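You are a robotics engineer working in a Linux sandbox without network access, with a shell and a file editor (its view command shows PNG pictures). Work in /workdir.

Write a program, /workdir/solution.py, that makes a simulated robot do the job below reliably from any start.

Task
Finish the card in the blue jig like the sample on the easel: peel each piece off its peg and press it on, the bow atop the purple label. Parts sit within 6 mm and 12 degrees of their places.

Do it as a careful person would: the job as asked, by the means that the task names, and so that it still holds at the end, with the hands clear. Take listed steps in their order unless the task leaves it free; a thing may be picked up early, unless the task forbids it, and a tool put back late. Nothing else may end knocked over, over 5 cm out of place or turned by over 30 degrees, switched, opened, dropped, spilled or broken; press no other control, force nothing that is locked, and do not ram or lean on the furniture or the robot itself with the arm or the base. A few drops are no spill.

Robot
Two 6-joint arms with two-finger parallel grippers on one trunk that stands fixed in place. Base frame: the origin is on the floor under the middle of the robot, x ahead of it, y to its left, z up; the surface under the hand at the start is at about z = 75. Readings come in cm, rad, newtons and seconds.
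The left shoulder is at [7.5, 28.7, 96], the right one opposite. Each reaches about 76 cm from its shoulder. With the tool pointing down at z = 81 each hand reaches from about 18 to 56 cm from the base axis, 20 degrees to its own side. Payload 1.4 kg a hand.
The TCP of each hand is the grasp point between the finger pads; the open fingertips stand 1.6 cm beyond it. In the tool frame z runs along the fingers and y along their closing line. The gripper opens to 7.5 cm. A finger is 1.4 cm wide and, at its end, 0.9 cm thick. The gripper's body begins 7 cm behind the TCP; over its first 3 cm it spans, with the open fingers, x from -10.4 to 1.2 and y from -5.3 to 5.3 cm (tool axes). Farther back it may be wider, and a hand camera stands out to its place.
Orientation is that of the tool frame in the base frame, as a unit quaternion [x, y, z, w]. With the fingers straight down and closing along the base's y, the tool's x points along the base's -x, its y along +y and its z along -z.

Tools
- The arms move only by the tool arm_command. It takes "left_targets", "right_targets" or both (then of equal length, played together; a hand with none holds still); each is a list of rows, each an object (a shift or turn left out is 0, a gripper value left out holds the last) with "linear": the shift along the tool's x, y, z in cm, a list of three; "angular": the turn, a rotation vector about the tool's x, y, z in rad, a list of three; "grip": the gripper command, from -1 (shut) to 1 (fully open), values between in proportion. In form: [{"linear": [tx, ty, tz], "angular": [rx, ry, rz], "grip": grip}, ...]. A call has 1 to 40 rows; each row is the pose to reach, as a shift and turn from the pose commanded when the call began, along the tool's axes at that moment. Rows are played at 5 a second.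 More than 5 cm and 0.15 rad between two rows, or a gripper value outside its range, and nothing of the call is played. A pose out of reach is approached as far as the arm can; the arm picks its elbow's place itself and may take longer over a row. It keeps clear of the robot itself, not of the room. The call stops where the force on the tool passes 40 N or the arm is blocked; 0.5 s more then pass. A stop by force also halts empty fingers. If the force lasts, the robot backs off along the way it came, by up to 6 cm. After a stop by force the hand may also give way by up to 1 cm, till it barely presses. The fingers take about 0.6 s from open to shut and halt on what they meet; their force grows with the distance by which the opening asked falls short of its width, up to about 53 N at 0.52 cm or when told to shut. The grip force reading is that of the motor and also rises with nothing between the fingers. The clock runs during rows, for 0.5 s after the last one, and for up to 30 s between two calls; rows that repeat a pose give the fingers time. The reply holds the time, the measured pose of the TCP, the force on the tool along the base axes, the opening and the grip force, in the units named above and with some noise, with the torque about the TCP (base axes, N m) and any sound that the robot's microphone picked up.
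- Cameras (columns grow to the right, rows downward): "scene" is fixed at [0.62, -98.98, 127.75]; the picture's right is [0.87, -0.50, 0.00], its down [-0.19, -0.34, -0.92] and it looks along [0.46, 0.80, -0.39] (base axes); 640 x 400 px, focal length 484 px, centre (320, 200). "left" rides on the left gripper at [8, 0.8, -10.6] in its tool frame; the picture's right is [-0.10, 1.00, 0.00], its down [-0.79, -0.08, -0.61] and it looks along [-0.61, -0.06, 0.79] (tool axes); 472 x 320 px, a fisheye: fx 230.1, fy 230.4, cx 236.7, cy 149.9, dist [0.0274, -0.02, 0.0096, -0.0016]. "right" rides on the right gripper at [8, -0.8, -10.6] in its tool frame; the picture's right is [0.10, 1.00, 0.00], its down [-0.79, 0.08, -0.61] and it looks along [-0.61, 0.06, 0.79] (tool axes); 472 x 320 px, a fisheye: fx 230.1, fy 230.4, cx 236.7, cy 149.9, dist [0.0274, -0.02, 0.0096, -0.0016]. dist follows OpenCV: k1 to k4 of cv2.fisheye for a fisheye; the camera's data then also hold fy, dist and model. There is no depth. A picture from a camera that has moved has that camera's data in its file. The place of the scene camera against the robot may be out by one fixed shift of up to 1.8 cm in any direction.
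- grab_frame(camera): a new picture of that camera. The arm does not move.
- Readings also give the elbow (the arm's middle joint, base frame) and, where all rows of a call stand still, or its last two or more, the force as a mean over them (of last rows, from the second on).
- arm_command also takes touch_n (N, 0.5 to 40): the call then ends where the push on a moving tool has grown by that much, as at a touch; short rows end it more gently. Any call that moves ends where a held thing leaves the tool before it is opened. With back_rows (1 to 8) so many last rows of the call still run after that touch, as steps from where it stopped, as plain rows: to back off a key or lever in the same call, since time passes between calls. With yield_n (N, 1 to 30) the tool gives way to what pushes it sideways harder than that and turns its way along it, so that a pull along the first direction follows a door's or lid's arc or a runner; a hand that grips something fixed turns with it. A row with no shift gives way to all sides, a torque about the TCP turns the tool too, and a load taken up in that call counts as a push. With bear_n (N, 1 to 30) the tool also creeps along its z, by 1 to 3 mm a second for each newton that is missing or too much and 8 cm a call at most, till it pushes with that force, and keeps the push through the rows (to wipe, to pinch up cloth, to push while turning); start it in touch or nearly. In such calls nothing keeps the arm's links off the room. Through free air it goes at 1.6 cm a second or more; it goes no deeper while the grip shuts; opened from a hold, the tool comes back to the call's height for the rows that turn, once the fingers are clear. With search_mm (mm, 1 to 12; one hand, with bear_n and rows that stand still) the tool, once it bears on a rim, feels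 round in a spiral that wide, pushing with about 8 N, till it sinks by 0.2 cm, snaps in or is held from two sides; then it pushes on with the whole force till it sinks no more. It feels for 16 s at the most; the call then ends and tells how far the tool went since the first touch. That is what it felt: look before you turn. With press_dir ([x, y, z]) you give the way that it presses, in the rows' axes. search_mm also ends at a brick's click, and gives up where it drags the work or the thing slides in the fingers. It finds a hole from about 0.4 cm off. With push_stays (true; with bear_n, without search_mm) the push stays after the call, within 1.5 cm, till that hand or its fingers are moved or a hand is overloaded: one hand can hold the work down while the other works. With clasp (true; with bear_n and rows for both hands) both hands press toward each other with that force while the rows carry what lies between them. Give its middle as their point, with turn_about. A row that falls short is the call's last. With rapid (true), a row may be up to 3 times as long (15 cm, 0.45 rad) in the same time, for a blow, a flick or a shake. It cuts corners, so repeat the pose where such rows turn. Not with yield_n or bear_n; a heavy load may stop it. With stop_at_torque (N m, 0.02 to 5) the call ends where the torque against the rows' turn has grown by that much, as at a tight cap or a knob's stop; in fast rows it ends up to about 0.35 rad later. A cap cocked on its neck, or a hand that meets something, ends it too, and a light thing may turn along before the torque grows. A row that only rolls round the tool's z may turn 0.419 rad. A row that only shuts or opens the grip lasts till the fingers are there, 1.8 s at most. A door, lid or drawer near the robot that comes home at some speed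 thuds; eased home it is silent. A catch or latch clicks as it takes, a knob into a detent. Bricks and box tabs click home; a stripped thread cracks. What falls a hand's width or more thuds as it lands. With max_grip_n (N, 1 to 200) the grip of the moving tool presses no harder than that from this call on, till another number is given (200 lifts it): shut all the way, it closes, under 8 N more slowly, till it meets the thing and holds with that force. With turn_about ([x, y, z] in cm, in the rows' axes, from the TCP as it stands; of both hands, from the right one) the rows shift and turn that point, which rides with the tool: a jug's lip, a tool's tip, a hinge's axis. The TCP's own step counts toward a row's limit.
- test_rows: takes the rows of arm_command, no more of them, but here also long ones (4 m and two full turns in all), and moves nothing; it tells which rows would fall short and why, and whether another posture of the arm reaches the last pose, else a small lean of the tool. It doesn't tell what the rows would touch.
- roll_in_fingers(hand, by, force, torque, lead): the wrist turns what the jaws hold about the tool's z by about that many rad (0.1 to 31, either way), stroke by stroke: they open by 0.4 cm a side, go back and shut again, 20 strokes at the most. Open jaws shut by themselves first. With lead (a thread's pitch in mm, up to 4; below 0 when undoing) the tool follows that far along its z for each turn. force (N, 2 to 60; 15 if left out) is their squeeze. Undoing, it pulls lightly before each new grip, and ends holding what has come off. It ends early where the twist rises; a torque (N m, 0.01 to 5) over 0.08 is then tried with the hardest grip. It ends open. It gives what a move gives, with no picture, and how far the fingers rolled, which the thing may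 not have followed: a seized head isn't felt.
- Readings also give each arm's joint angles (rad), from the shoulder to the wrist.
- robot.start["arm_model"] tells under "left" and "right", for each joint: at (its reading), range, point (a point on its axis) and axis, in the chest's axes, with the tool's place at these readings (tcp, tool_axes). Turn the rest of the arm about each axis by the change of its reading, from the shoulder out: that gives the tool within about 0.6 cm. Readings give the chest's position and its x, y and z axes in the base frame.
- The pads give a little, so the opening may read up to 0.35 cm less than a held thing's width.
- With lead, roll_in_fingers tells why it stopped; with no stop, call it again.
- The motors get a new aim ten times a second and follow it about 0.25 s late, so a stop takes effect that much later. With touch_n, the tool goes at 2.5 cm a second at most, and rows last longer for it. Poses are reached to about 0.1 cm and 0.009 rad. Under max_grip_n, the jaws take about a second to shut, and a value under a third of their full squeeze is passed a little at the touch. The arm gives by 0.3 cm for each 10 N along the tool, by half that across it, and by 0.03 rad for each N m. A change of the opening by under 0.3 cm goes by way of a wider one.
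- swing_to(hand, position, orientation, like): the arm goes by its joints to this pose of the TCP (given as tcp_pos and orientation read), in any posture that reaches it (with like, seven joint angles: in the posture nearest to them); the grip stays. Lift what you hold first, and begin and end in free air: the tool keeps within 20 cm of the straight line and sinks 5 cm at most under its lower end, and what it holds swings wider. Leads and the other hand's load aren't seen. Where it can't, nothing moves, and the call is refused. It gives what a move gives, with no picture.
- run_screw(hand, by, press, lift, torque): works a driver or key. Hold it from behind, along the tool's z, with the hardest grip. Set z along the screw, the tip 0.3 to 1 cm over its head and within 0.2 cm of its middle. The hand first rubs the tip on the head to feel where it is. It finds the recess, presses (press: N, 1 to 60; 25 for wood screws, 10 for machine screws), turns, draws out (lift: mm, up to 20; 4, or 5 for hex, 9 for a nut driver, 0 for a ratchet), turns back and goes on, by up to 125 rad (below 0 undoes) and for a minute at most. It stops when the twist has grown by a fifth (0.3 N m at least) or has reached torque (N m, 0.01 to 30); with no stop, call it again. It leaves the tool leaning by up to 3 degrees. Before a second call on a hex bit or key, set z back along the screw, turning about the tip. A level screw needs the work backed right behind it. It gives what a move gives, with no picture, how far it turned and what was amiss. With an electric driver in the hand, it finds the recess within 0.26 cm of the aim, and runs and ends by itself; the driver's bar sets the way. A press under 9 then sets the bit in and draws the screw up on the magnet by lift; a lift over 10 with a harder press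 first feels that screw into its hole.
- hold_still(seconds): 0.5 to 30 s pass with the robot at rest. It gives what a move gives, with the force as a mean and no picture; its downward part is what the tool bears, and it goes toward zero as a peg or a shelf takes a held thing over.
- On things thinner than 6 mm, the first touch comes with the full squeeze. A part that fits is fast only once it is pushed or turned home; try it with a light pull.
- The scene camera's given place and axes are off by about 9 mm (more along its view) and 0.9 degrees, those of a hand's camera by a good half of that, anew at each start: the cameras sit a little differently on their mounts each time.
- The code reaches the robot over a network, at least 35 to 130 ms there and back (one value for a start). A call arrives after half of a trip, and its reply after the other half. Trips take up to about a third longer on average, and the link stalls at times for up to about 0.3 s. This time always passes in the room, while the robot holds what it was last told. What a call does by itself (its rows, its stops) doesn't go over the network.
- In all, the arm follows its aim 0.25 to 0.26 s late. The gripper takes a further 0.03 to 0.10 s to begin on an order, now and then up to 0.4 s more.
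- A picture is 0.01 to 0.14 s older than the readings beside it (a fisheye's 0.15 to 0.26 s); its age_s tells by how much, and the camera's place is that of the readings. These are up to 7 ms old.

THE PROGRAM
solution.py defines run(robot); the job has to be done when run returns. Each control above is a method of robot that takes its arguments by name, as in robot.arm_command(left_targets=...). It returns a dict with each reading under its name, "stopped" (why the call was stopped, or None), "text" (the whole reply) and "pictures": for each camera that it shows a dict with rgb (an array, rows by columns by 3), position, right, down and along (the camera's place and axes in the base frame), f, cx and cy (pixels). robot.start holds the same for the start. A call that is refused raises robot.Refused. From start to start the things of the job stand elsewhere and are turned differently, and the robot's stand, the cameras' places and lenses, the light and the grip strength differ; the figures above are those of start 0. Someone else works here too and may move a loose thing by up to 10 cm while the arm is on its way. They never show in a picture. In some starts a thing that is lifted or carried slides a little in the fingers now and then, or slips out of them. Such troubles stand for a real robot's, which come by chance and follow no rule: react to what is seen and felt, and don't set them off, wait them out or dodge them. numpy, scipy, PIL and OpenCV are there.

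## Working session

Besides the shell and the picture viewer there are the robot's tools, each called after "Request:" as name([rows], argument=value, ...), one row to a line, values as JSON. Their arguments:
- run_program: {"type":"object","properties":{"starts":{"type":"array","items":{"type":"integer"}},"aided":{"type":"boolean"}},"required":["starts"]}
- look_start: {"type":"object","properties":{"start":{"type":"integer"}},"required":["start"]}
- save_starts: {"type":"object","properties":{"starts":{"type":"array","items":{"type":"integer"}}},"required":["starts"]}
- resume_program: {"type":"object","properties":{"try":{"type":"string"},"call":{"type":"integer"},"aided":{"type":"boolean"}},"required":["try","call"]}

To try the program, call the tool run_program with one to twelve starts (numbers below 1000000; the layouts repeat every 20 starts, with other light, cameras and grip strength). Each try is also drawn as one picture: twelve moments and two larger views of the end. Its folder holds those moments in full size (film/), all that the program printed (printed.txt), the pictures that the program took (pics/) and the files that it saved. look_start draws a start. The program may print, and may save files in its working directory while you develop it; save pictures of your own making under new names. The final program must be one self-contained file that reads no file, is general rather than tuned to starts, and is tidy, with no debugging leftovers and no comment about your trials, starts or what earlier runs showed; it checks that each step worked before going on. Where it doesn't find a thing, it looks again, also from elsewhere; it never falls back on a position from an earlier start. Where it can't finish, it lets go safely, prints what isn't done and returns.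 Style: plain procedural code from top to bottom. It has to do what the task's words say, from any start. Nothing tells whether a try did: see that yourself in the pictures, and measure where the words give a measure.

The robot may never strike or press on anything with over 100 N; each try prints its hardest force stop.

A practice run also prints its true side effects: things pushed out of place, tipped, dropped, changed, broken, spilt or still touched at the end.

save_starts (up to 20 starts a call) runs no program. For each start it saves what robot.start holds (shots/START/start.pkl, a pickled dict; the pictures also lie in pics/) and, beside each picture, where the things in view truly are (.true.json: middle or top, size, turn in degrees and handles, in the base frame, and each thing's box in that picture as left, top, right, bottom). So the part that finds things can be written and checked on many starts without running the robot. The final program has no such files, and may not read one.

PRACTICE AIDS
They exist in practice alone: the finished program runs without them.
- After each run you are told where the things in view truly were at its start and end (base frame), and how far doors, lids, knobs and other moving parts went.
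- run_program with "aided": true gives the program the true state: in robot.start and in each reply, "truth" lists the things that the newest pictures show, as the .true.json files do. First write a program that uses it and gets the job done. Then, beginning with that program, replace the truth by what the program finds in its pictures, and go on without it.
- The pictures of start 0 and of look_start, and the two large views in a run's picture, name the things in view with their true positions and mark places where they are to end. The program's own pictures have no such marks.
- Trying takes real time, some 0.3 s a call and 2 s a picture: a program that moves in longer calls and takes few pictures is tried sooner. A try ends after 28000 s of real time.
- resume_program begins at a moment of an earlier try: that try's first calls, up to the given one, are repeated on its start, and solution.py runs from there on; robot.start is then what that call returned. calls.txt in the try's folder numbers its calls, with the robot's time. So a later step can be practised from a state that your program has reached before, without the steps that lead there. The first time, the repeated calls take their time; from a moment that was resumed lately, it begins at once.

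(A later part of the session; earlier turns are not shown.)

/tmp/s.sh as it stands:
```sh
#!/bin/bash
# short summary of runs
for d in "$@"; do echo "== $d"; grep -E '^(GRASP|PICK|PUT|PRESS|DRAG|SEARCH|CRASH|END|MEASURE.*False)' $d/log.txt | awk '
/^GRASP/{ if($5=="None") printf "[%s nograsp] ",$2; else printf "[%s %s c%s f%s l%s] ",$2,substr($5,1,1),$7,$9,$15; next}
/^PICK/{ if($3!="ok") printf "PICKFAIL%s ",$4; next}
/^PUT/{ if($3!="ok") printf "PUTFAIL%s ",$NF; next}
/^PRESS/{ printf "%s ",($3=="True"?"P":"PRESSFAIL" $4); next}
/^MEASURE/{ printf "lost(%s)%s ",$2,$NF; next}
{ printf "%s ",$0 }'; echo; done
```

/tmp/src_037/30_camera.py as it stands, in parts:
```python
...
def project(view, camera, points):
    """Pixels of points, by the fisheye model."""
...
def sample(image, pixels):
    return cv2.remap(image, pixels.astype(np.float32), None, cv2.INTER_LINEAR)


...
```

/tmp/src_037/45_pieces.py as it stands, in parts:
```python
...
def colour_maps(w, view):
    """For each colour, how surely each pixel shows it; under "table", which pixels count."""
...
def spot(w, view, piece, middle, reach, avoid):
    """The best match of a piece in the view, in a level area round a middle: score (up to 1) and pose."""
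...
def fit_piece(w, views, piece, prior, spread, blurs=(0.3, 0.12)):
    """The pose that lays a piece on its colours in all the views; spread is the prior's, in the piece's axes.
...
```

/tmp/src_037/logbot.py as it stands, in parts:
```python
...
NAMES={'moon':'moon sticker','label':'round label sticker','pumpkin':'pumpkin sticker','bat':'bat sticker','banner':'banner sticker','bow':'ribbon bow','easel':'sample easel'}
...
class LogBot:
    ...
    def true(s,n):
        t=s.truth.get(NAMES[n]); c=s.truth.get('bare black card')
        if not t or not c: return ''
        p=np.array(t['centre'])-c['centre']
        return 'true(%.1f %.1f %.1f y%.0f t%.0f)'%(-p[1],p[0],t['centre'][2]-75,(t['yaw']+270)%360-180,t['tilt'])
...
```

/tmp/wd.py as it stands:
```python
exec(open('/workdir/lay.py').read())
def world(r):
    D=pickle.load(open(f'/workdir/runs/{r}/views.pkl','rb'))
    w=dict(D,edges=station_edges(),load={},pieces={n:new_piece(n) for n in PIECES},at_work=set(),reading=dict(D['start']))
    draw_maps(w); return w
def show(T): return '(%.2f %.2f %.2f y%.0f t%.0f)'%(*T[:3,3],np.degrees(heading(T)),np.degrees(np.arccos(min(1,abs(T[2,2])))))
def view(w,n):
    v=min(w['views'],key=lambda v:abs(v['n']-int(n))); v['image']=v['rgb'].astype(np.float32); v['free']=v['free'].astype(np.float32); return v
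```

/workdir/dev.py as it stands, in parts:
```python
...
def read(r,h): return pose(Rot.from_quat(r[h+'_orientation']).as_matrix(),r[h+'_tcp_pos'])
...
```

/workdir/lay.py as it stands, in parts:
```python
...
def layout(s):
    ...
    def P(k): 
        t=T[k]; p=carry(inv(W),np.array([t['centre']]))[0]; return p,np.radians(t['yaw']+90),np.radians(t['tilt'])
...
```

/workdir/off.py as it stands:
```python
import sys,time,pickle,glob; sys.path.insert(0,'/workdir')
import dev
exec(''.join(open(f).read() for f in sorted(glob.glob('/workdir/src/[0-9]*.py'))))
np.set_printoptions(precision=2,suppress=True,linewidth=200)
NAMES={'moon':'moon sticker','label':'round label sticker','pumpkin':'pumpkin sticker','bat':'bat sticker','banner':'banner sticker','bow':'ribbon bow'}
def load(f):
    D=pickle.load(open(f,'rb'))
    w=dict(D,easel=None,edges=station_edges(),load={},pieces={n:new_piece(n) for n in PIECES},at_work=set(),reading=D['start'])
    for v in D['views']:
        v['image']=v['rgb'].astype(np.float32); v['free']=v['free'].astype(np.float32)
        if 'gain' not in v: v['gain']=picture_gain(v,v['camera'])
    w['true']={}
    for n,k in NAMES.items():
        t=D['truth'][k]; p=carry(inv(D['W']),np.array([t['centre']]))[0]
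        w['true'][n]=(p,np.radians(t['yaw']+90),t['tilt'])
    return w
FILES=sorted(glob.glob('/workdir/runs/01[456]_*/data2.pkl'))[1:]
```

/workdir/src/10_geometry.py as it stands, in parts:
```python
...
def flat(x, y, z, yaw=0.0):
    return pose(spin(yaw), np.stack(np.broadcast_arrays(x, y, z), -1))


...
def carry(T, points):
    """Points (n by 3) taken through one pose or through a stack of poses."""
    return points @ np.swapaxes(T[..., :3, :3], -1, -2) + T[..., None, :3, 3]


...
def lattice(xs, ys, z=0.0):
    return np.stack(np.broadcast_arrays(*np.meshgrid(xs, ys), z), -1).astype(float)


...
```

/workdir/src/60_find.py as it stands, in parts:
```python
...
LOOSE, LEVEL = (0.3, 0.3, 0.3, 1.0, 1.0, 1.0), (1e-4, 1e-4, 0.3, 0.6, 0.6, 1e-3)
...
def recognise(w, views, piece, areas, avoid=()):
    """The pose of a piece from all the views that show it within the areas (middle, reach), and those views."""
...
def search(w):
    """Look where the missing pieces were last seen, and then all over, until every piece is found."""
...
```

```bash
cd /workdir; /tmp/s.sh runs/038_*; grep -vE '^    #|^   (look|fit)' runs/038_start17/log.txt | grep -n -i bow | head -60; cat lay.py; cat /tmp/v.py
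```

```text
== runs/038_start1
SEARCH ['bat', 'banner', 'pumpkin', 'moon', 'label', 'bow'] [bat l c1.3 f1 l0] P [banner l c1.5 f1 l0] P [pumpkin r c6.7 f0 l0] [pumpkin l c1.3 f1 l0] P [moon l c1.1 f1 l0] P [label l c0.7 f1 l0] P [bow r c6.7 f0 l0] [bow l c0.1 f1 l0] P P P P END calls 444 t 823.2 real 803 
== runs/038_start13
SEARCH ['bat', 'banner', 'pumpkin', 'moon', 'label', 'bow'] [bat l c3.8 f1 l19] P [banner r c4.8 f1 l0] P SEARCH ['label'] [pumpkin r c4.7 f1 l9] PUTFAIL#164 [pumpkin l c2.4 f1 l0] SEARCH ['label'] P SEARCH ['label'] [moon l c0.4 f1 l0] P SEARCH ['label'] [label r c3.6 f1 l0] P [bow r c6.0 f1 l0] P P P P END calls 435 t 866.3 real 744 
== runs/038_start17
SEARCH ['bat', 'banner', 'pumpkin', 'moon', 'label', 'bow'] [bat r c1.1 f1 l0] P [banner r c1.1 f1 l0] P [pumpkin l c7.3 f1 l-7] P [moon r c1.5 f1 l0] P [label l c7.1 f1 l-7] P lost(bow)#312 SEARCH ['bow'] lost(bow)#321 SEARCH ['bow'] lost(bow)#342 SEARCH ['bow'] lost(bow)#355 SEARCH ['bow'] lost(bow)#383 SEARCH ['bow'] lost(bow)#399 SEARCH ['bow'] [bow r c9.7 f1 l-8] PICKFAIL#445 lost(bow)#451 lost(bow)#458 SEARCH ['bow'] lost(bow)#470 lost(bow)#478 SEARCH ['bow'] lost(bow)#492 SEARCH ['bow'] END calls 520 t 1084.2 real 991 
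== runs/038_start19
SEARCH ['bat', 'banner', 'pumpkin', 'moon', 'label', 'bow'] [moon l c0.5 f1 l0] P [bat nograsp] [banner r c8.3 f0 l9] [banner l c0.6 f1 l0] PICKFAIL#141 lost(banner)#147 [banner l c8.5 f0 l0] [banner l c0.7 f1 l0] P [pumpkin r c4.1 f1 l0] P [label r c13.6 f0 l-11] PICKFAIL#305 [label r c17.5 f0 l-12] [bat nograsp] [label r c17.5 f0 l-11] [label l c0.6 f1 l0] P [bow l c4.3 f1 l-19] [bow l c7.8 f1 l0] PICKFAIL#459 lost(bow)#471 lost(bow)#477 SEARCH ['bow'] lost(bow)#490 SEARCH ['bow'] [bow l c0.2 f1 l0] P [bat nograsp] [bat nograsp] [bat nograsp] [bat nograsp] [bat nograsp] [bat nograsp] [bat nograsp] [bat nograsp] [bat nograsp] [bat nograsp] END calls 639 t 1319.3 real 1341 
== runs/038_start31
SEARCH ['bat', 'banner', 'pumpkin', 'moon', 'label', 'bow'] [bat r c9.3 f1 l29] P [banner l c4.4 f1 l0] P [pumpkin r c10.9 f0 l9] [pumpkin l c3.9 f1 l9] [pumpkin l c1.4 f1 l0] [pumpkin l c1.9 f1 l0] [pumpkin l c1.9 f1 l0] P [moon l c0.5 f1 l0] P [label r c5.5 f0 l0] [label l c0.8 f1 l0] P [bow l c3.8 f1 l9] P [banner l c5.7 f1 l15] PICKFAIL#541 [banner l c2.2 f1 l0] PICKFAIL#558 [banner l c3.4 f1 l0] PICKFAIL#578 [banner l c4.2 f1 l0] PICKFAIL#595 [banner l c6.1 f1 l-10] PICKFAIL#616 [banner l c6.4 f1 l19] PICKFAIL#633 [banner l c6.8 f1 l0] PICKFAIL#651 [banner l c8.0 f1 l29] PICKFAIL#671 lost(banner)#677 [banner l c2.2 f1 l0] PICKFAIL#699 SEARCH ['bow'] lost(label)#714 SEARCH ['label'] lost(moon)#745 [moon l c5.5 f0 l0] PICKFAIL#764 lost(label)#771 SEARCH ['label'] [bow l c5.3 f0 l0] SEARCH ['label'] [moon l c6.2 f0 l0] PICKFAIL#871 [label l c8.4 f0 l0] [moon l c0.6 f1 l0] P [label l c0.8 f1 l0] P [bow l c0.4 f1 l0] [bow l c1.3 f1 l9] [bow l c1.5 f1 l0] P [bow l c8.7 f0 l9] [label l c11.2 f0 l0] PICKFAIL#1198 [label nograsp] [moon l c5.9 f0 l0] lost(bat)#1249 SEARCH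 ['bow'] lost(label)#1258 SEARCH ['label'] [bat l c2.5 f1 l0] PICKFAIL#1281 [bat l c5.1 f1 l-9] PICKFAIL#1298 [bat l c0.7 f1 l0] [bat l c0.8 f1 l0] PICKFAIL#1354 [bat l c1.6 f1 l0] PICKFAIL#1372 [moon l c1.5 f1 l0] PUTFAIL#1397 [bat l c3.4 f1 l0] PICKFAIL#1416 [moon l c2.0 f1 l9] PRESSFAIL#1468 [bat l c10.3 f0 l0] PICKFAIL#1487 [bat l c9.4 f0 l0] [moon r c33.1 f0 l35] [bat l c2.3 f1 l0] END calls 1567 t 2851.9 real 2682 
== runs/038_start5
SEARCH ['bat', 'banner', 'pumpkin', 'moon', 'label', 'bow'] [banner l c0.7 f1 l0] P [bat r c2.8 f1 l9] [bat l c0.7 f1 l0] P [pumpkin r c3.5 f1 l9] P [moon r c2.3 f1 l9] P [label r c1.8 f1 l0] P [bow r c5.6 f1 l19] P P P P END calls 427 t 793.0 real 745 
3:SEARCH ['bat', 'banner', 'pumpkin', 'moon', 'label', 'bow']
9:  found bow (26.07 22.92 0.28 y17 t0) true(16.8 -10.4 0.4 y-139 t0)
80:MEASURE bow try 1 False None true(16.8 -10.4 0.4 y-139 t0)  #312
81:SEARCH ['bow']
82:  found bow (4.86 -5.59 0.65 y77 t3) true(16.8 -10.4 0.4 y-139 t0)
83:MEASURE bow try 2 False None true(16.8 -10.4 0.4 y-139 t0)  #321
84:SEARCH ['bow']
85:  found bow (3.40 -6.42 1.08 y3 t0) true(16.8 -10.4 0.4 y-139 t0)
86:MEASURE bow try 3 False None true(16.8 -10.4 0.4 y-139 t0)  #342
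87:SEARCH ['bow']
88:  found bow (-4.08 4.88 1.08 y-108 t0) true(16.8 -10.4 0.4 y-139 t0)
89:MEASURE bow try 4 False None true(16.8 -10.4 0.4 y-139 t0)  #355
90:SEARCH ['bow']
91:  found bow (16.73 -10.32 0.28 y-145 t0) true(16.8 -10.4 0.4 y-139 t0)
92:MEASURE bow try 5 False None true(16.8 -10.4 0.4 y-139 t0)  #383
93:SEARCH ['bow']
94:  found bow (-3.92 1.53 1.08 y-69 t0) true(16.8 -10.4 0.4 y-139 t0)
95:MEASURE bow try 6 False None true(16.8 -10.4 0.4 y-139 t0)  #399
96:SEARCH ['bow']
97:  found bow (23.46 22.20 0.72 y80 t28) true(16.8 -10.4 0.4 y-139 t0)
98:MEASURE bow try 7 True (24.02 20.99 0.67 y76 t17) true(16.8 -10.4 0.4 y-139 t0) miss 29.09 78 #439
99:GRASP bow ready True right cost 9.7 final 1 fall 0.46 w 3.5/4.8 lean -8 (23.93 21.06 0.34 y176 t8)
101:PICK bow FAILED #445
102:MEASURE bow try 8 False (-3.69 5.85 1.08 y-142 t0) true(16.8 -10.4 0.4 y-139 t0)  #451
103:MEASURE bow try 9 False None true(16.8 -10.4 0.4 y-139 t0)  #458
104:SEARCH ['bow']
105:  found bow (-4.04 4.77 1.08 y-105 t0) true(16.8 -10.4 0.4 y-139 t0)
106:MEASURE bow try 10 False (26.94 24.50 0.28 y11 t0) true(16.8 -10.4 0.4 y-139 t0)  #470
107:MEASURE bow try 11 False None true(16.8 -10.4 0.4 y-139 t0)  #478
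108:SEARCH ['bow']
109:  found bow (-0.51 -6.65 0.66 y172 t9) true(16.8 -10.4 0.4 y-139 t0)
110:MEASURE bow try 12 False None true(16.8 -10.4 0.4 y-139 t0)  #492
111:SEARCH ['bow']
112:  found bow (3.77 -6.46 0.54 y3 t3) true(16.8 -10.4 0.4 y-139 t0)
118:CHECK bow False (3.77 -6.46 0.54 y3 t3) true(16.8 -10.4 0.4 y-139 t0)
124:CHECK bow False (3.77 -6.46 0.54 y3 t3) true(16.8 -10.4 0.4 y-139 t0)
130:CHECK bow False (3.77 -6.46 0.54 y3 t3) true(16.8 -10.4 0.4 y-139 t0)
136:CHECK bow False (3.77 -6.46 0.54 y3 t3) true(16.8 -10.4 0.4 y-139 t0)
exec(open('/workdir/off.py').read())
import json
MODEL=pickle.load(open('/workdir/runs/020_start0/easel.pkl','rb'))['start']['arm_model']
def layout(s):
    st=pickle.load(open(f'/workdir/shots/{s}/start.pkl','rb'))
    st.update(arm_model=MODEL); T={}
    for f in glob.glob(f'/workdir/shots/{s}/pics/*.true.json'):
        for t in json.load(open(f))['things']: T[t['name']]=t
    c=T['bare black card']['centre']; W=flat(c[0],c[1],75,-np.pi/2)
    w=dict(start=st,reading=st,station=raised(W,-SAG),fit={h:blank_fit() for h in HANDS},load={},pieces={n:new_piece(n) for n in PIECES},at_work=set(),truth=T,W=W)
    def P(k): 
        t=T[k]; p=carry(inv(W),np.array([t['centre']]))[0]; return p,np.radians(t['yaw']+90),np.radians(t['tilt'])
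    p,y,_=P('sample easel'); w['easel']=flat(p[0]-0.1,p[1],0,y)
    w['true']={n:P(k) for n,k in NAMES.items() if k in T}
    draw_maps(w); return w
import pickle,sys,cv2,numpy as np
out=[]
for a in sys.argv[1:]:
    r,ns=a.split(':'); D=pickle.load(open(f'/workdir/runs/{r}/views.pkl','rb'))
    for n in ns.split(','):
        v=min(D['views'],key=lambda v:abs(v['n']-int(n))); im=v['rgb'][...,::-1].copy(); cv2.putText(im,str(v['n']),(5,20),0,0.6,(0,0,255),2); out.append(im)
while len(out)%3: out.append(0*out[0])
cv2.imwrite('/tmp/v.png',np.vstack([np.hstack(out[i:i+3]) for i in range(0,len(out),3)]))
```

```bash
cd /workdir; cat off.py; python /tmp/v.py 038_start17:333,377,380,383,420,423
```

```text
import sys,time,pickle,glob; sys.path.insert(0,'/workdir')
import dev
exec(''.join(open(f).read() for f in sorted(glob.glob('/workdir/src/[0-9]*.py'))))
np.set_printoptions(precision=2,suppress=True,linewidth=200)
NAMES={'moon':'moon sticker','label':'round label sticker','pumpkin':'pumpkin sticker','bat':'bat sticker','banner':'banner sticker','bow':'ribbon bow'}
def load(f):
    D=pickle.load(open(f,'rb'))
    w=dict(D,easel=None,edges=station_edges(),load={},pieces={n:new_piece(n) for n in PIECES},at_work=set(),reading=D['start'])
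    for v in D['views']:
        v['image']=v['rgb'].astype(np.float32); v['free']=v['free'].astype(np.float32)
        if 'gain' not in v: v['gain']=picture_gain(v,v['camera'])
    w['true']={}
    for n,k in NAMES.items():
        t=D['truth'][k]; p=carry(inv(D['W']),np.array([t['centre']]))[0]
        w['true'][n]=(p,np.radians(t['yaw']+90),t['tilt'])
    return w
FILES=sorted(glob.glob('/workdir/runs/01[456]_*/data2.pkl'))[1:]
```

View /tmp/v.png

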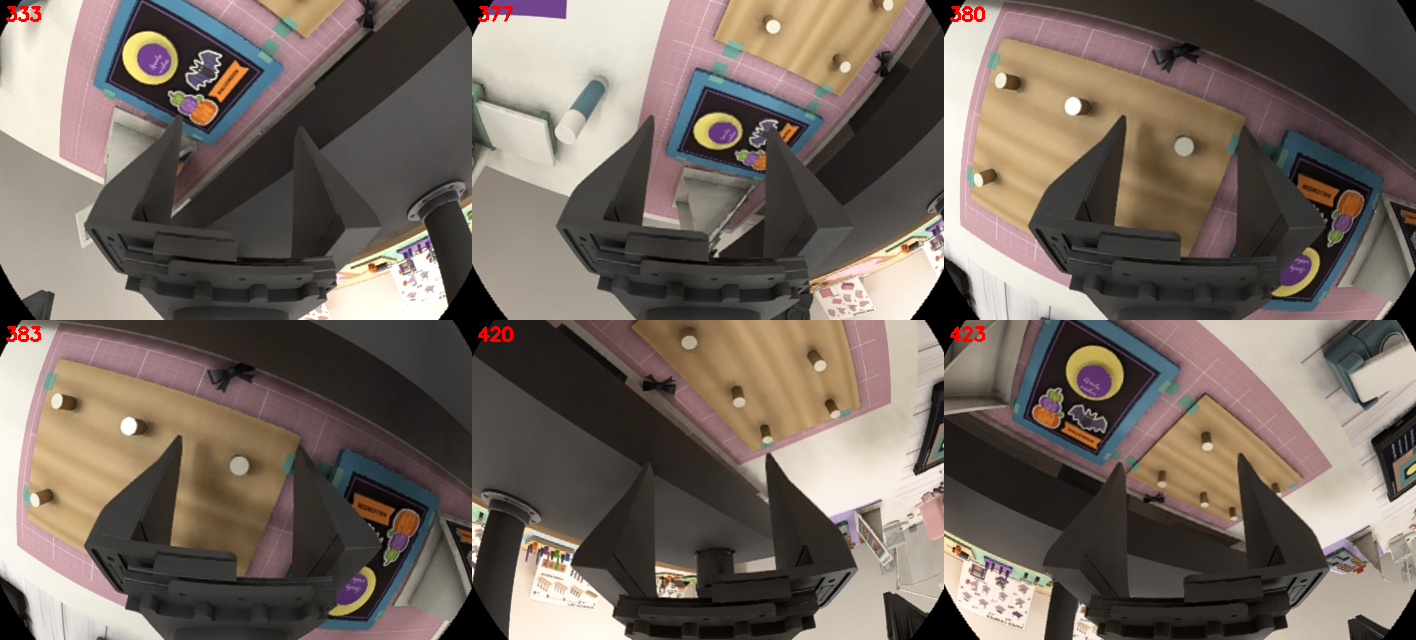

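```bash
cd /workdir; cat > /tmp/t1.py <<'E'
exec(open('/tmp/wd.py').read())
w=world('038_start17'); p=w['pieces']['bow']
T0=flat(16.8,-10.4,0.28,np.radians(-139))
out=[]
for n in (333,377,380,383,420,423):
    v=view(w,n); v.pop('maps',None)
    print(n,v['gain'], 'spot',[(round(s,2),show(T)) for s,T in [spot(w,v,p,np.array([16.8,-10.4,0.28]),(3,3),[])]])
    T,sh,m=fit_piece(w,[v],p,T0,LOOSE[:5]+(0.3,)); print('   ',show(T),sh,m)
    pts=lattice(np.arange(13,21,0.03),np.arange(-7,-14,-0.03),0.28)
    px=project(v,v['camera'],pts); M=colour_maps(w,v)
    out.append(np.vstack([sample(v['image'],px)[...,::-1]*1.5]+[np.dstack([sample(M[k].astype(np.float32),px)*255]*3) for k in ('dark','table')]))
cv2.imwrite('/tmp/v.png',np.hstack(out).clip(0,255))
print(recognise(w,[view(w,380),view(w,383)],p,[(np.array([16.8,-10.4,0.28]),(3,3))]) [0])
E
python /tmp/t1.py
```

```text
333 [0.94 0.93 0.93] spot [(0.48, '(16.60 -10.60 0.28 y-156 t0)')]
    (16.76 -10.38 0.29 y-141 t4) [0.66] [0.79]
377 [0.91 0.9  0.89] spot [(0.46, '(16.80 -10.40 0.28 y-144 t0)')]
    (16.76 -10.34 0.29 y-143 t4) [0.9] [0.8]
380 [0.88 0.88 0.87] spot [(0.27, '(16.80 -10.20 0.28 y-144 t0)')]
    (16.74 -10.27 0.32 y-142 t5) [0.83] [0.78]
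383 [0.87 0.87 0.86] spot [(0.28, '(16.80 -10.20 0.28 y-144 t0)')]
    (16.73 -10.26 0.27 y-142 t6) [0.82] [0.78]
420 [0.85 0.82 0.78] spot [(0.48, '(16.80 -10.40 0.28 y-144 t0)')]
    (16.74 -10.34 0.28 y-140 t7) [0.93] [0.81]
423 [0.82 0.79 0.75] spot [(0.45, '(17.00 -10.40 0.28 y-168 t0)')]
    (16.77 -10.44 0.35 y-140 t24) [0.86] [0.92]
None[ WARN:0@3.004] global loadsave.cpp:1063 imwrite_ Unsupported depth image for selected encoder is fallbacked to CV_8U.
```

View /tmp/v.png

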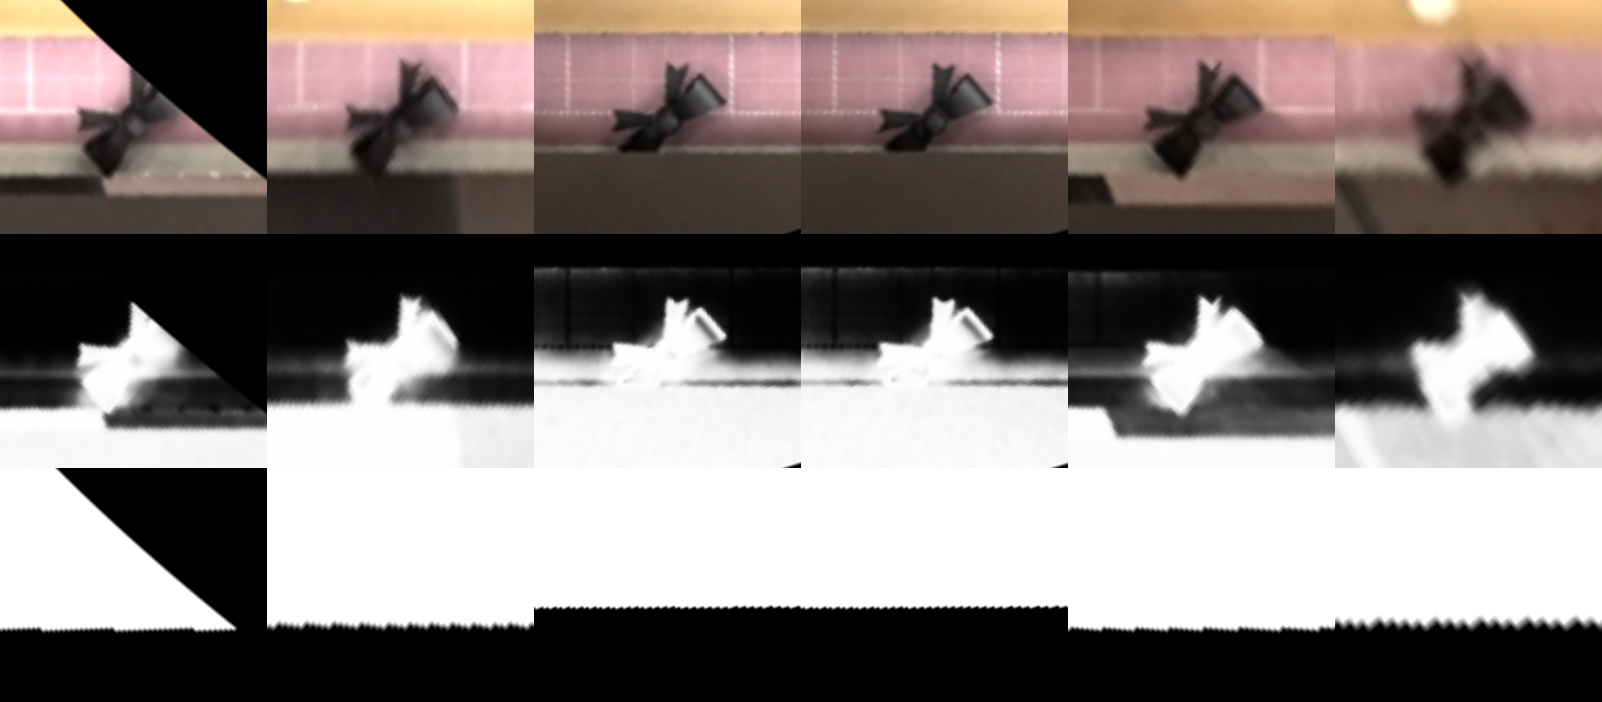

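```bash
cd /workdir; cat > /tmp/t2.py <<'E'
exec(open('/tmp/wd.py').read())
w=world('038_start17'); p=w['pieces']['bow']
for n in (377,380,420):
    v=view(w,n)
    for y in (-9,-10,-10.5,-10.9,-11.2,-11.7):
        pts=lattice(np.arange(19,20,0.1),[y],0.0); print(n,y,(sample(v['image'],project(v,v['camera'],pts)).mean((0,1))/v['gain']).round(),end=' | ')
    print()
    for xy in [(17.9,-9.8),(16.8,-10.4),(15.8,-10.8),(15.9,-11.2)]:
        pts=lattice(xy[0]+np.arange(-.1,.11,0.1),xy[1]+np.arange(-.1,.11,0.1),0.3); print('  bow',(sample(v['image'],project(v,v['camera'],pts)).mean((0,1))/v['gain']).round(),end=' | ')
    print()
E
python /tmp/t2.py; grep -E 'found bow|MEASURE bow' runs/03[5-8]*/log.txt | grep -v start17 | awk '{print}' | cut -c1-170 | head -90
```

```text
377 -9 [181. 143. 153.] | 377 -10 [175. 137. 147.] | 377 -10.5 [170. 137. 144.] | 377 -10.9 [135. 102. 107.] | 377 -11.2 [115.  86.  89.] | 377 -11.7 [128. 118. 109.] | 
  bow [54. 52. 52.] |   bow [29. 21. 23.] |   bow [53. 43. 46.] |   bow [19. 12. 13.] | 
380 -9 [172. 133. 142.] | 380 -10 [159. 123. 131.] | 380 -10.5 [151. 123. 128.] | 380 -10.9 [106.  78.  83.] | 380 -11.2 [84. 61. 64.] | 380 -11.7 [66. 58. 52.] | 
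  bow [68. 67. 68.] |   bow [33. 27. 27.] |   bow [35. 28. 29.] |   bow [17. 13. 13.] | 
420 -9 [168. 130. 140.] | 420 -10 [165. 128. 137.] | 420 -10.5 [146. 119. 124.] | 420 -10.9 [112.  82.  87.] | 420 -11.2 [102.  75.  78.] | 420 -11.7 [118. 110. 102.] | 
  bow [42. 39. 41.] |   bow [28. 19. 19.] |   bow [52. 42. 45.] |   bow [21. 16. 15.] | 
runs/035_start10/log.txt:  found bow (23.55 8.82 0.69 y-139 t19) true(23.6 8.8 0.8 y-139 t17)
runs/035_start10/log.txt:MEASURE bow try 1 True (23.58 8.81 0.56 y-139 t15) true(23.7 8.8 0.8 y-139 t17) miss 23.59 138 #329
runs/035_start10/log.txt:MEASURE bow try 2 True (0.74 3.90 1.88 y-13 t0) true(0.7 3.9 2.0 y-13 t0) miss 0.19 13 #363
runs/035_start10/log.txt:MEASURE bow try 3 True (0.48 3.74 1.88 y-1 t0) true(0.5 3.7 2.0 y0 t0) miss 0.12 1 #393
runs/035_start11/log.txt:  found bow (20.64 -0.53 0.88 y-90 t0) true(20.6 -0.5 1.0 y-93 t0)
runs/035_start11/log.txt:  found bow (20.62 -0.51 0.88 y-93 t0) true(20.6 -0.5 1.0 y-93 t0)
runs/035_start11/log.txt:MEASURE bow try 1 True (20.62 -0.49 0.88 y-92 t0) true(20.6 -0.5 1.0 y-93 t0) miss 20.54 92 #433
runs/035_start11/log.txt:MEASURE bow try 2 True (18.60 0.05 0.88 y-77 t0) true(18.6 0.1 1.0 y-77 t0) miss 18.46 77 #458
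runs/035_start11/log.txt:MEASURE bow try 3 True (0.70 3.64 1.88 y2 t0) true(0.7 3.6 2.0 y2 t0) miss 0.24 2 #489
runs/035_start13/log.txt:  found bow (15.48 9.95 0.28 y-179 t0) true(15.5 10.0 0.4 y-178 t0)
runs/035_start13/log.txt:  found bow (15.48 9.95 0.28 y-179 t0) true(15.5 10.0 0.4 y-178 t0)
runs/035_start13/log.txt:  found bow (15.48 9.95 0.28 y-179 t0) true(15.5 10.0 0.4 y-178 t0)
runs/035_start13/log.txt:  found bow (15.48 9.95 0.28 y-179 t0) true(15.5 10.0 0.4 y-178 t0)
runs/035_start13/log.txt:MEASURE bow try 1 True (15.46 9.95 0.28 y-177 t0) true(15.6 10.0 0.4 y-178 t0) miss 16.18 177 #312
runs/035_start13/log.txt:MEASURE bow try 2 True (0.68 3.92 1.88 y4 t0) true(0.8 3.9 2.0 y2 t0) miss 0.15 4 #346
runs/035_start13/log.txt:MEASURE bow try 3 True (0.68 3.91 1.88 y4 t0) true(0.8 3.9 2.0 y2 t0) miss 0.15 4 #352
runs/035_start13/log.txt:MEASURE bow try 4 True (0.69 3.91 1.88 y4 t0) true(0.8 3.9 2.0 y2 t0) miss 0.15 4 #358
runs/035_start13/log.txt:MEASURE bow try 5 True (0.69 3.91 1.88 y4 t0) true(0.8 3.9 2.0 y2 t0) miss 0.15 4 #364
runs/035_start13/log.txt:MEASURE bow try 6 True (0.69 3.92 1.88 y4 t0) true(0.8 3.9 2.0 y2 t0) miss 0.16 4 #370
runs/035_start13/log.txt:MEASURE bow try 7 True (0.69 3.91 1.88 y4 t0) true(0.8 3.9 2.0 y2 t0) miss 0.15 4 #376
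runs/035_start13/log.txt:MEASURE bow try 8 True (0.69 3.90 1.88 y4 t0) true(0.8 3.9 2.0 y2 t0) miss 0.15 4 #382
runs/035_start13/log.txt:MEASURE bow try 9 True (0.69 3.91 1.88 y4 t0) true(0.8 3.9 2.0 y2 t0) miss 0.15 4 #388
runs/035_start13/log.txt:MEASURE bow try 10 True (0.68 3.91 1.88 y4 t0) true(0.8 3.9 2.0 y2 t0) miss 0.15 4 #394
runs/035_start13/log.txt:MEASURE bow try 11 True (0.69 3.91 1.88 y4 t0) true(0.8 3.9 2.0 y2 t0) miss 0.15 4 #400
runs/035_start13/log.txt:MEASURE bow try 12 True (0.68 3.91 1.88 y4 t0) true(0.8 3.9 2.0 y2 t0) miss 0.15 4 #406
runs/035_start14/log.txt:  found bow (24.19 -9.16 0.74 y-131 t16) true(15.8 2.9 1.0 y73 t0)
runs/035_start14/log.txt:MEASURE bow try 1 False (15.47 3.34 0.57 y74 t16) true(15.8 2.9 1.0 y73 t0)  #420
runs/035_start14/log.txt:MEASURE bow try 2 True (15.70 2.91 0.88 y72 t0) true(15.8 2.9 1.0 y73 t0) miss 15.20 72 #426
runs/035_start14/log.txt:MEASURE bow try 3 True (0.58 3.87 1.88 y-4 t0) true(0.6 3.9 2.0 y-5 t0) miss 0.04 4 #461
runs/035_start7/log.txt:  found bow (15.55 -9.41 0.70 y139 t20) true(15.3 -9.6 0.4 y135 t0)
runs/035_start7/log.txt:  found bow (14.91 -9.54 0.88 y138 t7) true(15.3 -9.6 0.4 y135 t0)
runs/035_start7/log.txt:MEASURE bow try 1 True (15.17 -9.58 0.28 y136 t0) true(15.3 -9.5 0.4 y135 t0) miss 19.90 136 #357
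runs/035_start7/log.txt:MEASURE bow try 2 True (0.32 3.72 1.88 y-4 t0) true(0.3 3.8 2.0 y-3 t0) miss 0.26 4 #390
runs/035_start8/log.txt:  found bow (14.80 1.64 0.88 y56 t0) true(14.8 1.6 1.0 y54 t0)
runs/035_start8/log.txt:MEASURE bow try 1 True (14.74 1.69 0.88 y56 t0) true(14.9 1.7 1.0 y54 t0) miss 14.38 56 #365
runs/035_start8/log.txt:MEASURE bow try 2 True (18.04 -1.96 0.88 y-120 t0) true(18.2 -1.9 1.0 y-120 t0) miss 18.44 120 #402
runs/035_start8/log.txt:MEASURE bow try 3 True (18.09 -1.08 0.88 y-122 t0) true(18.2 -1.0 1.0 y-123 t0) miss 18.24 122 #426
runs/035_start8/log.txt:MEASURE bow try 4 True (0.54 3.70 1.88 y-2 t0) true(0.6 3.8 2.0 y-2 t0) miss 0.13 2 #456
runs/037_start11/log.txt:  found bow (20.65 -0.53 0.88 y-90 t0) true(20.6 -0.5 1.0 y-93 t0)
runs/037_start11/log.txt:MEASURE bow try 1 True (20.62 -0.49 0.88 y-92 t0) true(20.6 -0.5 1.0 y-93 t0) miss 20.54 92 #390
runs/037_start11/log.txt:MEASURE bow try 2 True (0.29 4.03 1.88 y-8 t0) true(0.3 4.0 2.0 y-8 t0) miss 0.34 8 #423
runs/037_start11/log.txt:MEASURE bow try 3 True (0.57 3.58 1.88 y2 t0) true(0.6 3.6 2.0 y3 t0) miss 0.25 2 #454
runs/037_start11/log.txt:MEASURE bow try 4 True (0.58 3.59 1.88 y3 t0) true(0.6 3.6 2.0 y3 t0) miss 0.24 3 #529
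runs/037_start11/log.txt:  found bow (16.97 -4.91 1.08 y-90 t0) true(17.6 -4.9 1.3 y-89 t40)
runs/037_start11/log.txt:MEASURE bow try 5 True (17.48 -4.86 1.14 y-89 t11) true(17.6 -4.9 1.3 y-89 t40) miss 19.03 90 #581
runs/037_start11/log.txt:MEASURE bow try 6 True (12.73 -1.96 0.88 y-3 t0) true(12.7 -2.0 1.0 y-3 t0) miss 13.52 3 #685
runs/037_start11/log.txt:MEASURE bow try 7 True (0.61 3.59 1.88 y2 t0) true(0.7 3.6 2.0 y2 t0) miss 0.24 2 #718
runs/037_start15/log.txt:  found bow (22.44 -9.65 0.68 y-140 t12) true(22.2 -9.6 0.4 y-139 t0)
runs/037_start15/log.txt:MEASURE bow try 1 True (22.21 -9.58 0.28 y-138 t0) true(22.2 -9.5 0.4 y-139 t0) miss 25.51 138 #442
runs/037_start15/log.txt:MEASURE bow try 2 True (0.45 3.74 1.88 y-1 t0) true(0.4 3.8 2.0 y-2 t0) miss 0.14 1 #476
runs/037_start16/log.txt:  found bow (22.69 -10.96 0.28 y157 t0) true(22.7 -10.9 0.4 y160 t0)
runs/037_start16/log.txt:MEASURE bow try 1 True (22.64 -11.00 0.28 y159 t0) true(22.7 -10.9 0.4 y160 t0) miss 26.65 159 #411
runs/037_start16/log.txt:MEASURE bow try 2 True (0.54 4.01 1.88 y-8 t0) true(0.6 4.0 2.0 y-8 t0) miss 0.18 8 #450
runs/037_start16/log.txt:MEASURE bow try 3 True (0.50 3.66 1.88 y-1 t0) true(0.5 3.7 2.0 y-1 t0) miss 0.18 1 #481
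runs/037_start18/log.txt:  found bow (23.91 -10.48 0.28 y-137 t0) true(23.9 -10.5 0.4 y-135 t0)
runs/037_start18/log.txt:  found bow (23.91 -10.48 0.28 y-137 t0) true(23.9 -10.5 0.4 y-135 t0)
runs/037_start18/log.txt:  found bow (23.91 -10.48 0.28 y-137 t0) true(23.9 -10.5 0.4 y-135 t0)
runs/037_start18/log.txt:  found bow (23.99 -10.48 0.28 y-139 t0) true(24.0 -10.4 0.4 y-135 t0)
runs/037_start18/log.txt:MEASURE bow try 1 True (23.93 -10.50 0.28 y-135 t0) true(24.0 -10.4 0.4 y-135 t0) miss 27.46 135 #361
runs/037_start18/log.txt:MEASURE bow try 2 True (0.29 3.88 1.88 y-10 t0) true(0.4 4.0 2.0 y-10 t0) miss 0.28 10 #392
runs/037_start18/log.txt:MEASURE bow try 3 True (0.69 3.83 1.88 y0 t0) true(0.8 3.9 2.0 y0 t0) miss 0.13 0 #423
runs/037_start18/log.txt:MEASURE bow try 4 True (0.61 3.63 1.88 y0 t0) true(0.7 3.7 2.0 y0 t0) miss 0.21 0 #446
runs/037_start18/log.txt:MEASURE bow try 5 True (18.91 -4.01 0.88 y-91 t0) true(18.9 -3.9 1.0 y-91 t0) miss 19.98 91 #536
runs/037_start18/log.txt:MEASURE bow try 6 True (0.47 3.80 1.88 y-1 t0) true(0.5 3.9 2.0 y-1 t0) miss 0.10 1 #568
runs/037_start2/log.txt:  found bow (15.28 -6.80 0.88 y109 t0) true(15.5 -6.8 1.0 y112 t0)
runs/037_start2/log.txt:MEASURE bow try 1 True (15.50 -6.84 0.88 y110 t0) true(15.5 -6.7 1.0 y112 t0) miss 18.38 110 #300
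runs/037_start2/log.txt:MEASURE bow try 2 True (18.90 -2.06 0.88 y35 t0) true(18.9 -2.0 1.0 y35 t0) miss 19.29 35 #336
runs/037_start2/log.txt:MEASURE bow try 3 True (0.55 3.80 1.88 y-5 t0) true(0.6 3.9 2.0 y-7 t0) miss 0.03 5 #370
runs/037_start9/log.txt:  found bow (21.89 11.08 0.28 y125 t0) true(22.0 11.2 0.4 y128 t0)
runs/037_start9/log.txt:MEASURE bow try 1 True (21.99 11.12 0.28 y128 t0) true(22.1 11.2 0.4 y128 t0) miss 22.69 128 #351
runs/037_start9/log.txt:MEASURE bow try 2 True (22.27 11.24 0.28 y131 t0) true(22.4 11.3 0.4 y132 t0) miss 23.00 131 #392
runs/037_start9/log.txt:MEASURE bow try 3 True (0.59 3.65 1.88 y-1 t0) true(0.6 3.6 2.0 y-1 t0) miss 0.18 1 #430
runs/038_start1/log.txt:  found bow (33.97 -6.73 0.65 y-148 t13) true(34.1 -6.8 0.4 y-145 t0)
runs/038_start1/log.txt:MEASURE bow try 1 True (34.04 -6.85 0.28 y-145 t0) true(34.2 -6.8 0.4 y-145 t0) miss 35.18 145 #326
runs/038_start1/log.txt:MEASURE bow try 2 True (17.95 -2.16 0.88 y-60 t0) true(18.1 -2.2 1.0 y-61 t0) miss 18.42 60 #358
runs/038_start1/log.txt:MEASURE bow try 3 True (0.45 3.66 1.88 y-3 t0) true(0.5 3.7 2.0 y-2 t0) miss 0.20 3 #389
runs/038_start13/log.txt:  found bow (15.49 9.93 0.28 y-179 t0) true(15.5 10.0 0.4 y-178 t0)
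runs/038_start13/log.txt:  found bow (15.49 9.93 0.28 y-179 t0) true(15.5 10.0 0.4 y-178 t0)
runs/038_start13/log.txt:  found bow (15.49 9.93 0.28 y-179 t0) true(15.5 10.0 0.4 y-178 t0)
runs/038_start13/log.txt:  found bow (15.49 9.93 0.28 y-179 t0) true(15.5 10.0 0.4 y-178 t0)
runs/038_start13/log.txt:  found bow (15.49 9.93 0.28 y-179 t0) true(15.5 10.0 0.4 y-178 t0)
runs/038_start13/log.txt:MEASURE bow try 1 True (15.46 9.95 0.28 y-179 t0) true(15.5 10.0 0.4 y-178 t0) miss 16.18 179 #344
runs/038_start13/log.txt:MEASURE bow try 2 True (0.39 3.86 1.88 y5 t0) true(0.4 3.8 2.0 y3 t0) miss 0.17 5 #376
runs/038_start19/log.txt:  found bow (7.06 8.66 0.71 y22 t24) true(7.4 8.7 1.0 y28 t31)
runs/038_start19/log.txt:MEASURE bow try 1 True (7.26 8.64 0.87 y28 t33) true(7.4 8.7 1.0 y28 t31) miss 8.31 40 #420
runs/038_start19/log.txt:MEASURE bow try 2 True (1.34 3.76 1.16 y2 t26) true(1.4 3.8 2.0 y4 t0) miss 1.06 27 #453
runs/038_start19/log.txt:MEASURE bow try 3 False (3.83 -6.42 0.94 y3 t6) true(1.4 3.8 2.0 y4 t0)  #471
runs/038_start19/log.txt:MEASURE bow try 4 False None true(1.4 3.8 2.0 y4 t0)  #477
runs/038_start19/log.txt:  found bow (22.77 24.10 0.50 y27 t23) true(1.4 3.8 2.0 y4 t0)
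runs/038_start19/log.txt:MEASURE bow try 5 False None true(1.4 3.8 2.0 y4 t0)  #490
```

```bash
cd /workdir; cat > /tmp/t3.py <<'E'
exec(open('/tmp/wd.py').read())
for s in range(20):
    w=layout(s)
    print(s,'card %.1f %.1f'%tuple(w['W'][:2,3]),' '.join('%s(%.0f %.0f)'%(n[:3],*p[0][:2]) for n,p in w['true'].items()))
    if s in (0,17,19):
      for k,t in w['truth'].items():
        if k not in NAMES.values() and 'centre' in t: print('     ',k,carry(inv(W:=w['W']),np.array([t['centre']]))[0],t.get('size'),t.get('yaw'))
E
python /tmp/t3.py; python /tmp/v.py 038_start17:433,436,439
```

```text
0 card 26.5 16.0 moo(29 8) lab(10 10) pum(35 -3) bat(22 -1) ban(6 2) bow(19 14)
      bare black card [0.  0.  0.7] [10.8, 14.0, 0.2] -90.0
      glue stick cap [ 1.5 18.5  7.8] [2.2, 2.2, 2.4] 90.0
      punch lever [19.5 26.3  5.4] None None
      circle punch [19.5 26.5  2.3] [6.6, 13.0, 4.6] 90.0
      glue stick [ 1.5 18.5  4. ] [2.2, 2.2, 8.1] 90.0
      sample easel [-18.   12.7   7.5] [13.0, 12.2, 14.9] -76.0
      tablet [48.4 30.   0.8] [27.3, 18.4, 1.6] 90.0
      purple card strip [10.5 30.5  0. ] [4.8, 14.0, 0.0] 93.0
      burnisher [33.1 36.5  0.2] [3.6, 8.9, 0.5] 90.0
      button dish [22.  39.   1.2] [8.0, 7.8, 2.4] 90.0
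1 card 31.5 16.0 moo(9 -7) lab(17 -11) pum(36 2) bat(24 -9) ban(18 13) bow(34 -7)
2 card 36.5 26.0 moo(7 8) lab(29 -9) pum(27 1) bat(10 -6) ban(36 -9) bow(16 -7)
3 card 31.5 16.0 moo(22 9) lab(5 -7) pum(34 -7) bat(8 6) ban(20 -1) bow(11 -3)
4 card 31.5 16.0 moo(10 6) lab(36 -8) pum(29 9) bat(17 7) ban(15 -9) bow(26 -6)
5 card 41.5 6.0 moo(15 11) lab(20 1) pum(29 13) bat(28 -10) ban(4 0) bow(32 3)
6 card 31.5 6.0 moo(12 14) lab(31 12) pum(34 -4) bat(8 -10) ban(12 4) bow(22 -1)
7 card 31.5 21.0 moo(7 4) lab(31 10) pum(23 10) bat(17 -1) ban(9 -7) bow(15 -10)
8 card 46.5 21.0 moo(33 -2) lab(22 -9) pum(33 10) bat(8 2) ban(18 13) bow(15 2)
9 card 31.5 11.0 moo(14 4) lab(14 11) pum(35 12) bat(32 -7) ban(26 -7) bow(22 11)
10 card 31.5 16.0 moo(6 7) lab(13 -10) pum(30 -1) bat(36 7) ban(17 11) bow(24 9)
11 card 46.5 16.0 moo(10 1) lab(30 0) pum(34 9) bat(25 12) ban(26 -10) bow(21 -0)
12 card 41.5 16.0 moo(14 -8) lab(13 11) pum(36 -0) bat(20 11) ban(7 -3) bow(20 -1)
13 card 36.5 11.0 moo(9 -3) lab(33 5) pum(28 13) bat(6 10) ban(34 -9) bow(16 10)
14 card 31.5 11.0 moo(10 12) lab(11 -4) pum(26 -9) bat(28 10) ban(18 -5) bow(16 3)
15 card 46.5 16.0 moo(30 12) lab(23 12) pum(36 1) bat(9 -9) ban(33 -9) bow(22 -10)
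16 card 46.5 16.0 moo(24 14) lab(11 -4) pum(5 7) bat(36 -8) ban(32 7) bow(23 -11)
17 card 26.5 11.0 moo(23 12) lab(28 -9) pum(8 -2) bat(14 11) ban(35 9) bow(17 -10)
      bare black card [0.  0.  0.7] [10.8, 14.0, 0.2] -90.0
      glue stick cap [ 1.5 18.5  7.8] [2.2, 2.2, 2.4] 90.0
      glue stick [ 1.5 18.5  4. ] [2.2, 2.2, 8.1] 90.0
      sample easel [-14.8  -1.6   7.5] [13.0, 12.2, 14.9] -86.0
      punch lever [19.5 26.3  5.4] None None
      tablet [48.4 30.   0.8] [27.3, 18.4, 1.6] 90.0
      circle punch [19.5 26.5  2.3] [6.6, 13.0, 4.6] 90.0
      purple card strip [10.5 30.5  0. ] [4.8, 14.0, 0.0] 93.0
      burnisher [33.1 36.5  0.2] [3.6, 8.9, 0.5] 90.0
18 card 36.5 16.0 moo(30 12) lab(33 -8) pum(6 -6) bat(11 10) ban(35 1) bow(24 -10)
19 card 26.5 11.0 moo(5 -3) lab(34 -9) pum(28 13) bat(23 -10) ban(22 8) bow(7 9)
      glue stick cap [ 1.5 18.5  7.8] [2.2, 2.2, 2.4] 90.0
      bare black card [0.  0.  0.7] [10.8, 14.0, 0.2] -90.0
      glue stick [ 1.5 18.5  4. ] [2.2, 2.2, 8.1] 90.0
      sample easel [-15.8  10.3   7.5] [13.0, 12.2, 14.9] -94.0
      punch lever [19.5 26.3  5.4] None None
      circle punch [19.5 26.5  2.3] [6.6, 13.0, 4.6] 90.0
      purple card strip [10.5 30.5  0. ] [4.8, 14.0, 0.0] 93.0
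      craft button [13.5 40.   0.1] [1.5, 1.4, 0.3] 90.0
      tablet [48.4 30.   0.8] [27.3, 18.4, 1.6] 90.0
      burnisher [33.1 36.5  0.2] [3.6, 8.9, 0.5] 90.0
```

View /tmp/v.png

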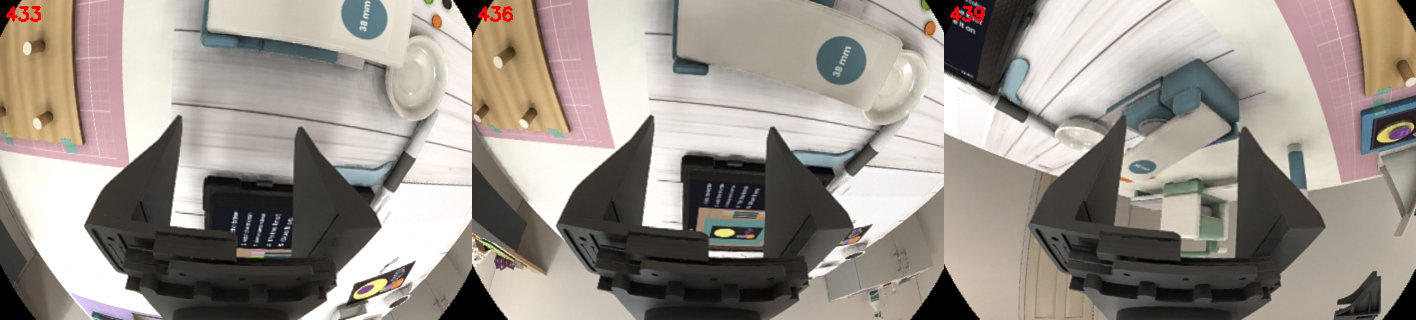

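```bash
cd /workdir; cp -r src /tmp/src_038b; cat > /tmp/reg.py <<'E'
import sys,re
exec(open('/tmp/wd.py').read())
from multiprocessing import Pool
def one(r):
    try: w=world(r)
    except Exception as e: return []
    log=open(f'/workdir/runs/{r}/log.txt').read()
    first=int(re.search(r'^(?:PICK|MEASURE).*#(\d+)',log,re.M).group(1))
    L=layout(int(r.split('start')[1])%20); out=[]
    for v0 in w['views']:
        if v0['n']>first: break
        v=view(w,v0['n']); v.pop('maps',None)
        for n in sys.argv[1].split(','):
            p=w['pieces'][n]; true=L['true'][n][0]
            w2=dict(w,pieces={k:dict(q,pose=None) for k,q in w['pieces'].items()})
            if n=='banner': w2['pieces']['pumpkin']['pose']=flat(*L['true']['pumpkin'][0],L['true']['pumpkin'][1])
            for k,q in w2['pieces'].items():
                if k!=n and q['pose'] is None: q['refuted']=None
            T=recognise(w2,[v],w2['pieces'][n],[((20, 6, 0.7), (32, 19))],*([[],True] if 'wide' in sys.argv else []))[0]
            out.append((r,v['n'],n,'none' if T is None else 'ok' if np.linalg.norm(T[:2,3]-true[:2])<1.2 else 'WRONG',None if T is None else show(T)))
    return out
runs=[os.path.basename(d) for d in sorted(glob.glob('/workdir/runs/03[3-8]_*'))] if (os:=__import__('os')) else 0
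cv2.setNumThreads(1)
with Pool(6) as P: R=sum(P.map(one,runs,1),[])
from collections import Counter
print(sorted(Counter((x[2],x[3]) for x in R).items()))
for x in R:
    if x[3]=='WRONG': print(x)
E
nproc; export OMP_NUM_THREADS=1 OPENBLAS_NUM_THREADS=1; time python /tmp/reg.py bow,bat,label; grep -h 'held' runs/03[5-8]*/log.txt | awk '{for(i=1;i<=NF;i++) if($i=="gap" && $(i+1)<1.55) print $(i+1)}' | sort | uniq -c
```

```text
2
[(('bat', 'WRONG'), 1), (('bat', 'none'), 72), (('bat', 'ok'), 91), (('bow', 'WRONG'), 20), (('bow', 'none'), 70), (('bow', 'ok'), 74), (('label', 'none'), 106), (('label', 'ok'), 58)]
('034_start1', 23, 'bow', 'WRONG', '(8.69 -4.10 0.72 y177 t18)')
('034_start4', 28, 'bow', 'WRONG', '(23.66 22.85 0.62 y-3 t5)')
('034_start5', 33, 'bow', 'WRONG', '(11.93 9.48 0.57 y-69 t6)')
('034_start6', 19, 'bow', 'WRONG', '(5.85 -9.93 0.58 y-97 t17)')
('035_start11', 19, 'bow', 'WRONG', '(-7.27 -4.10 0.28 y-90 t0)')
('035_start13', 34, 'bow', 'WRONG', '(8.79 0.59 0.71 y175 t12)')
('035_start14', 19, 'bow', 'WRONG', '(8.87 -2.93 0.62 y-114 t11)')
('035_start14', 22, 'bow', 'WRONG', '(24.19 -9.16 0.74 y-131 t16)')
('035_start7', 28, 'bow', 'WRONG', '(21.48 8.06 0.88 y-18 t0)')
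('035_start7', 34, 'bow', 'WRONG', '(21.71 8.03 0.88 y-18 t0)')
('037_start11', 19, 'bow', 'WRONG', '(-7.26 -4.08 0.28 y-90 t0)')
('037_start16', 16, 'bow', 'WRONG', '(9.11 -3.04 0.68 y-125 t9)')
('037_start16', 29, 'bat', 'WRONG', '(44.63 -7.69 0.40 y89 t0)')
('037_start18', 27, 'bow', 'WRONG', '(7.34 -2.72 1.27 y-79 t19)')
('038_start1', 20, 'bow', 'WRONG', '(32.85 -6.75 0.90 y-147 t12)')
('038_start13', 35, 'bow', 'WRONG', '(8.77 0.53 0.64 y174 t12)')
('038_start17', 51, 'bow', 'WRONG', '(25.97 22.89 0.28 y15 t0)')
('038_start17', 57, 'bow', 'WRONG', '(7.93 0.07 0.65 y-142 t3)')
('038_start31', 19, 'bow', 'WRONG', '(-7.33 -3.99 0.28 y-90 t0)')
('038_start5', 19, 'bow', 'WRONG', '(-1.18 25.39 0.28 y54 t0)')
('038_start5', 32, 'bow', 'WRONG', '(11.90 9.33 0.66 y-64 t4)')
      1 0.66
      4 0.69
      1 0.7
      2 0.72
      1 0.73
      5 0.74
     10 0.75
      2 0.76
      1 0.77
      2 0.8
      1 0.86
      3 1.5
      3 1.53
      3 1.54
real	1m27.037s
user	2m43.796s
sys	0m7.045s
```

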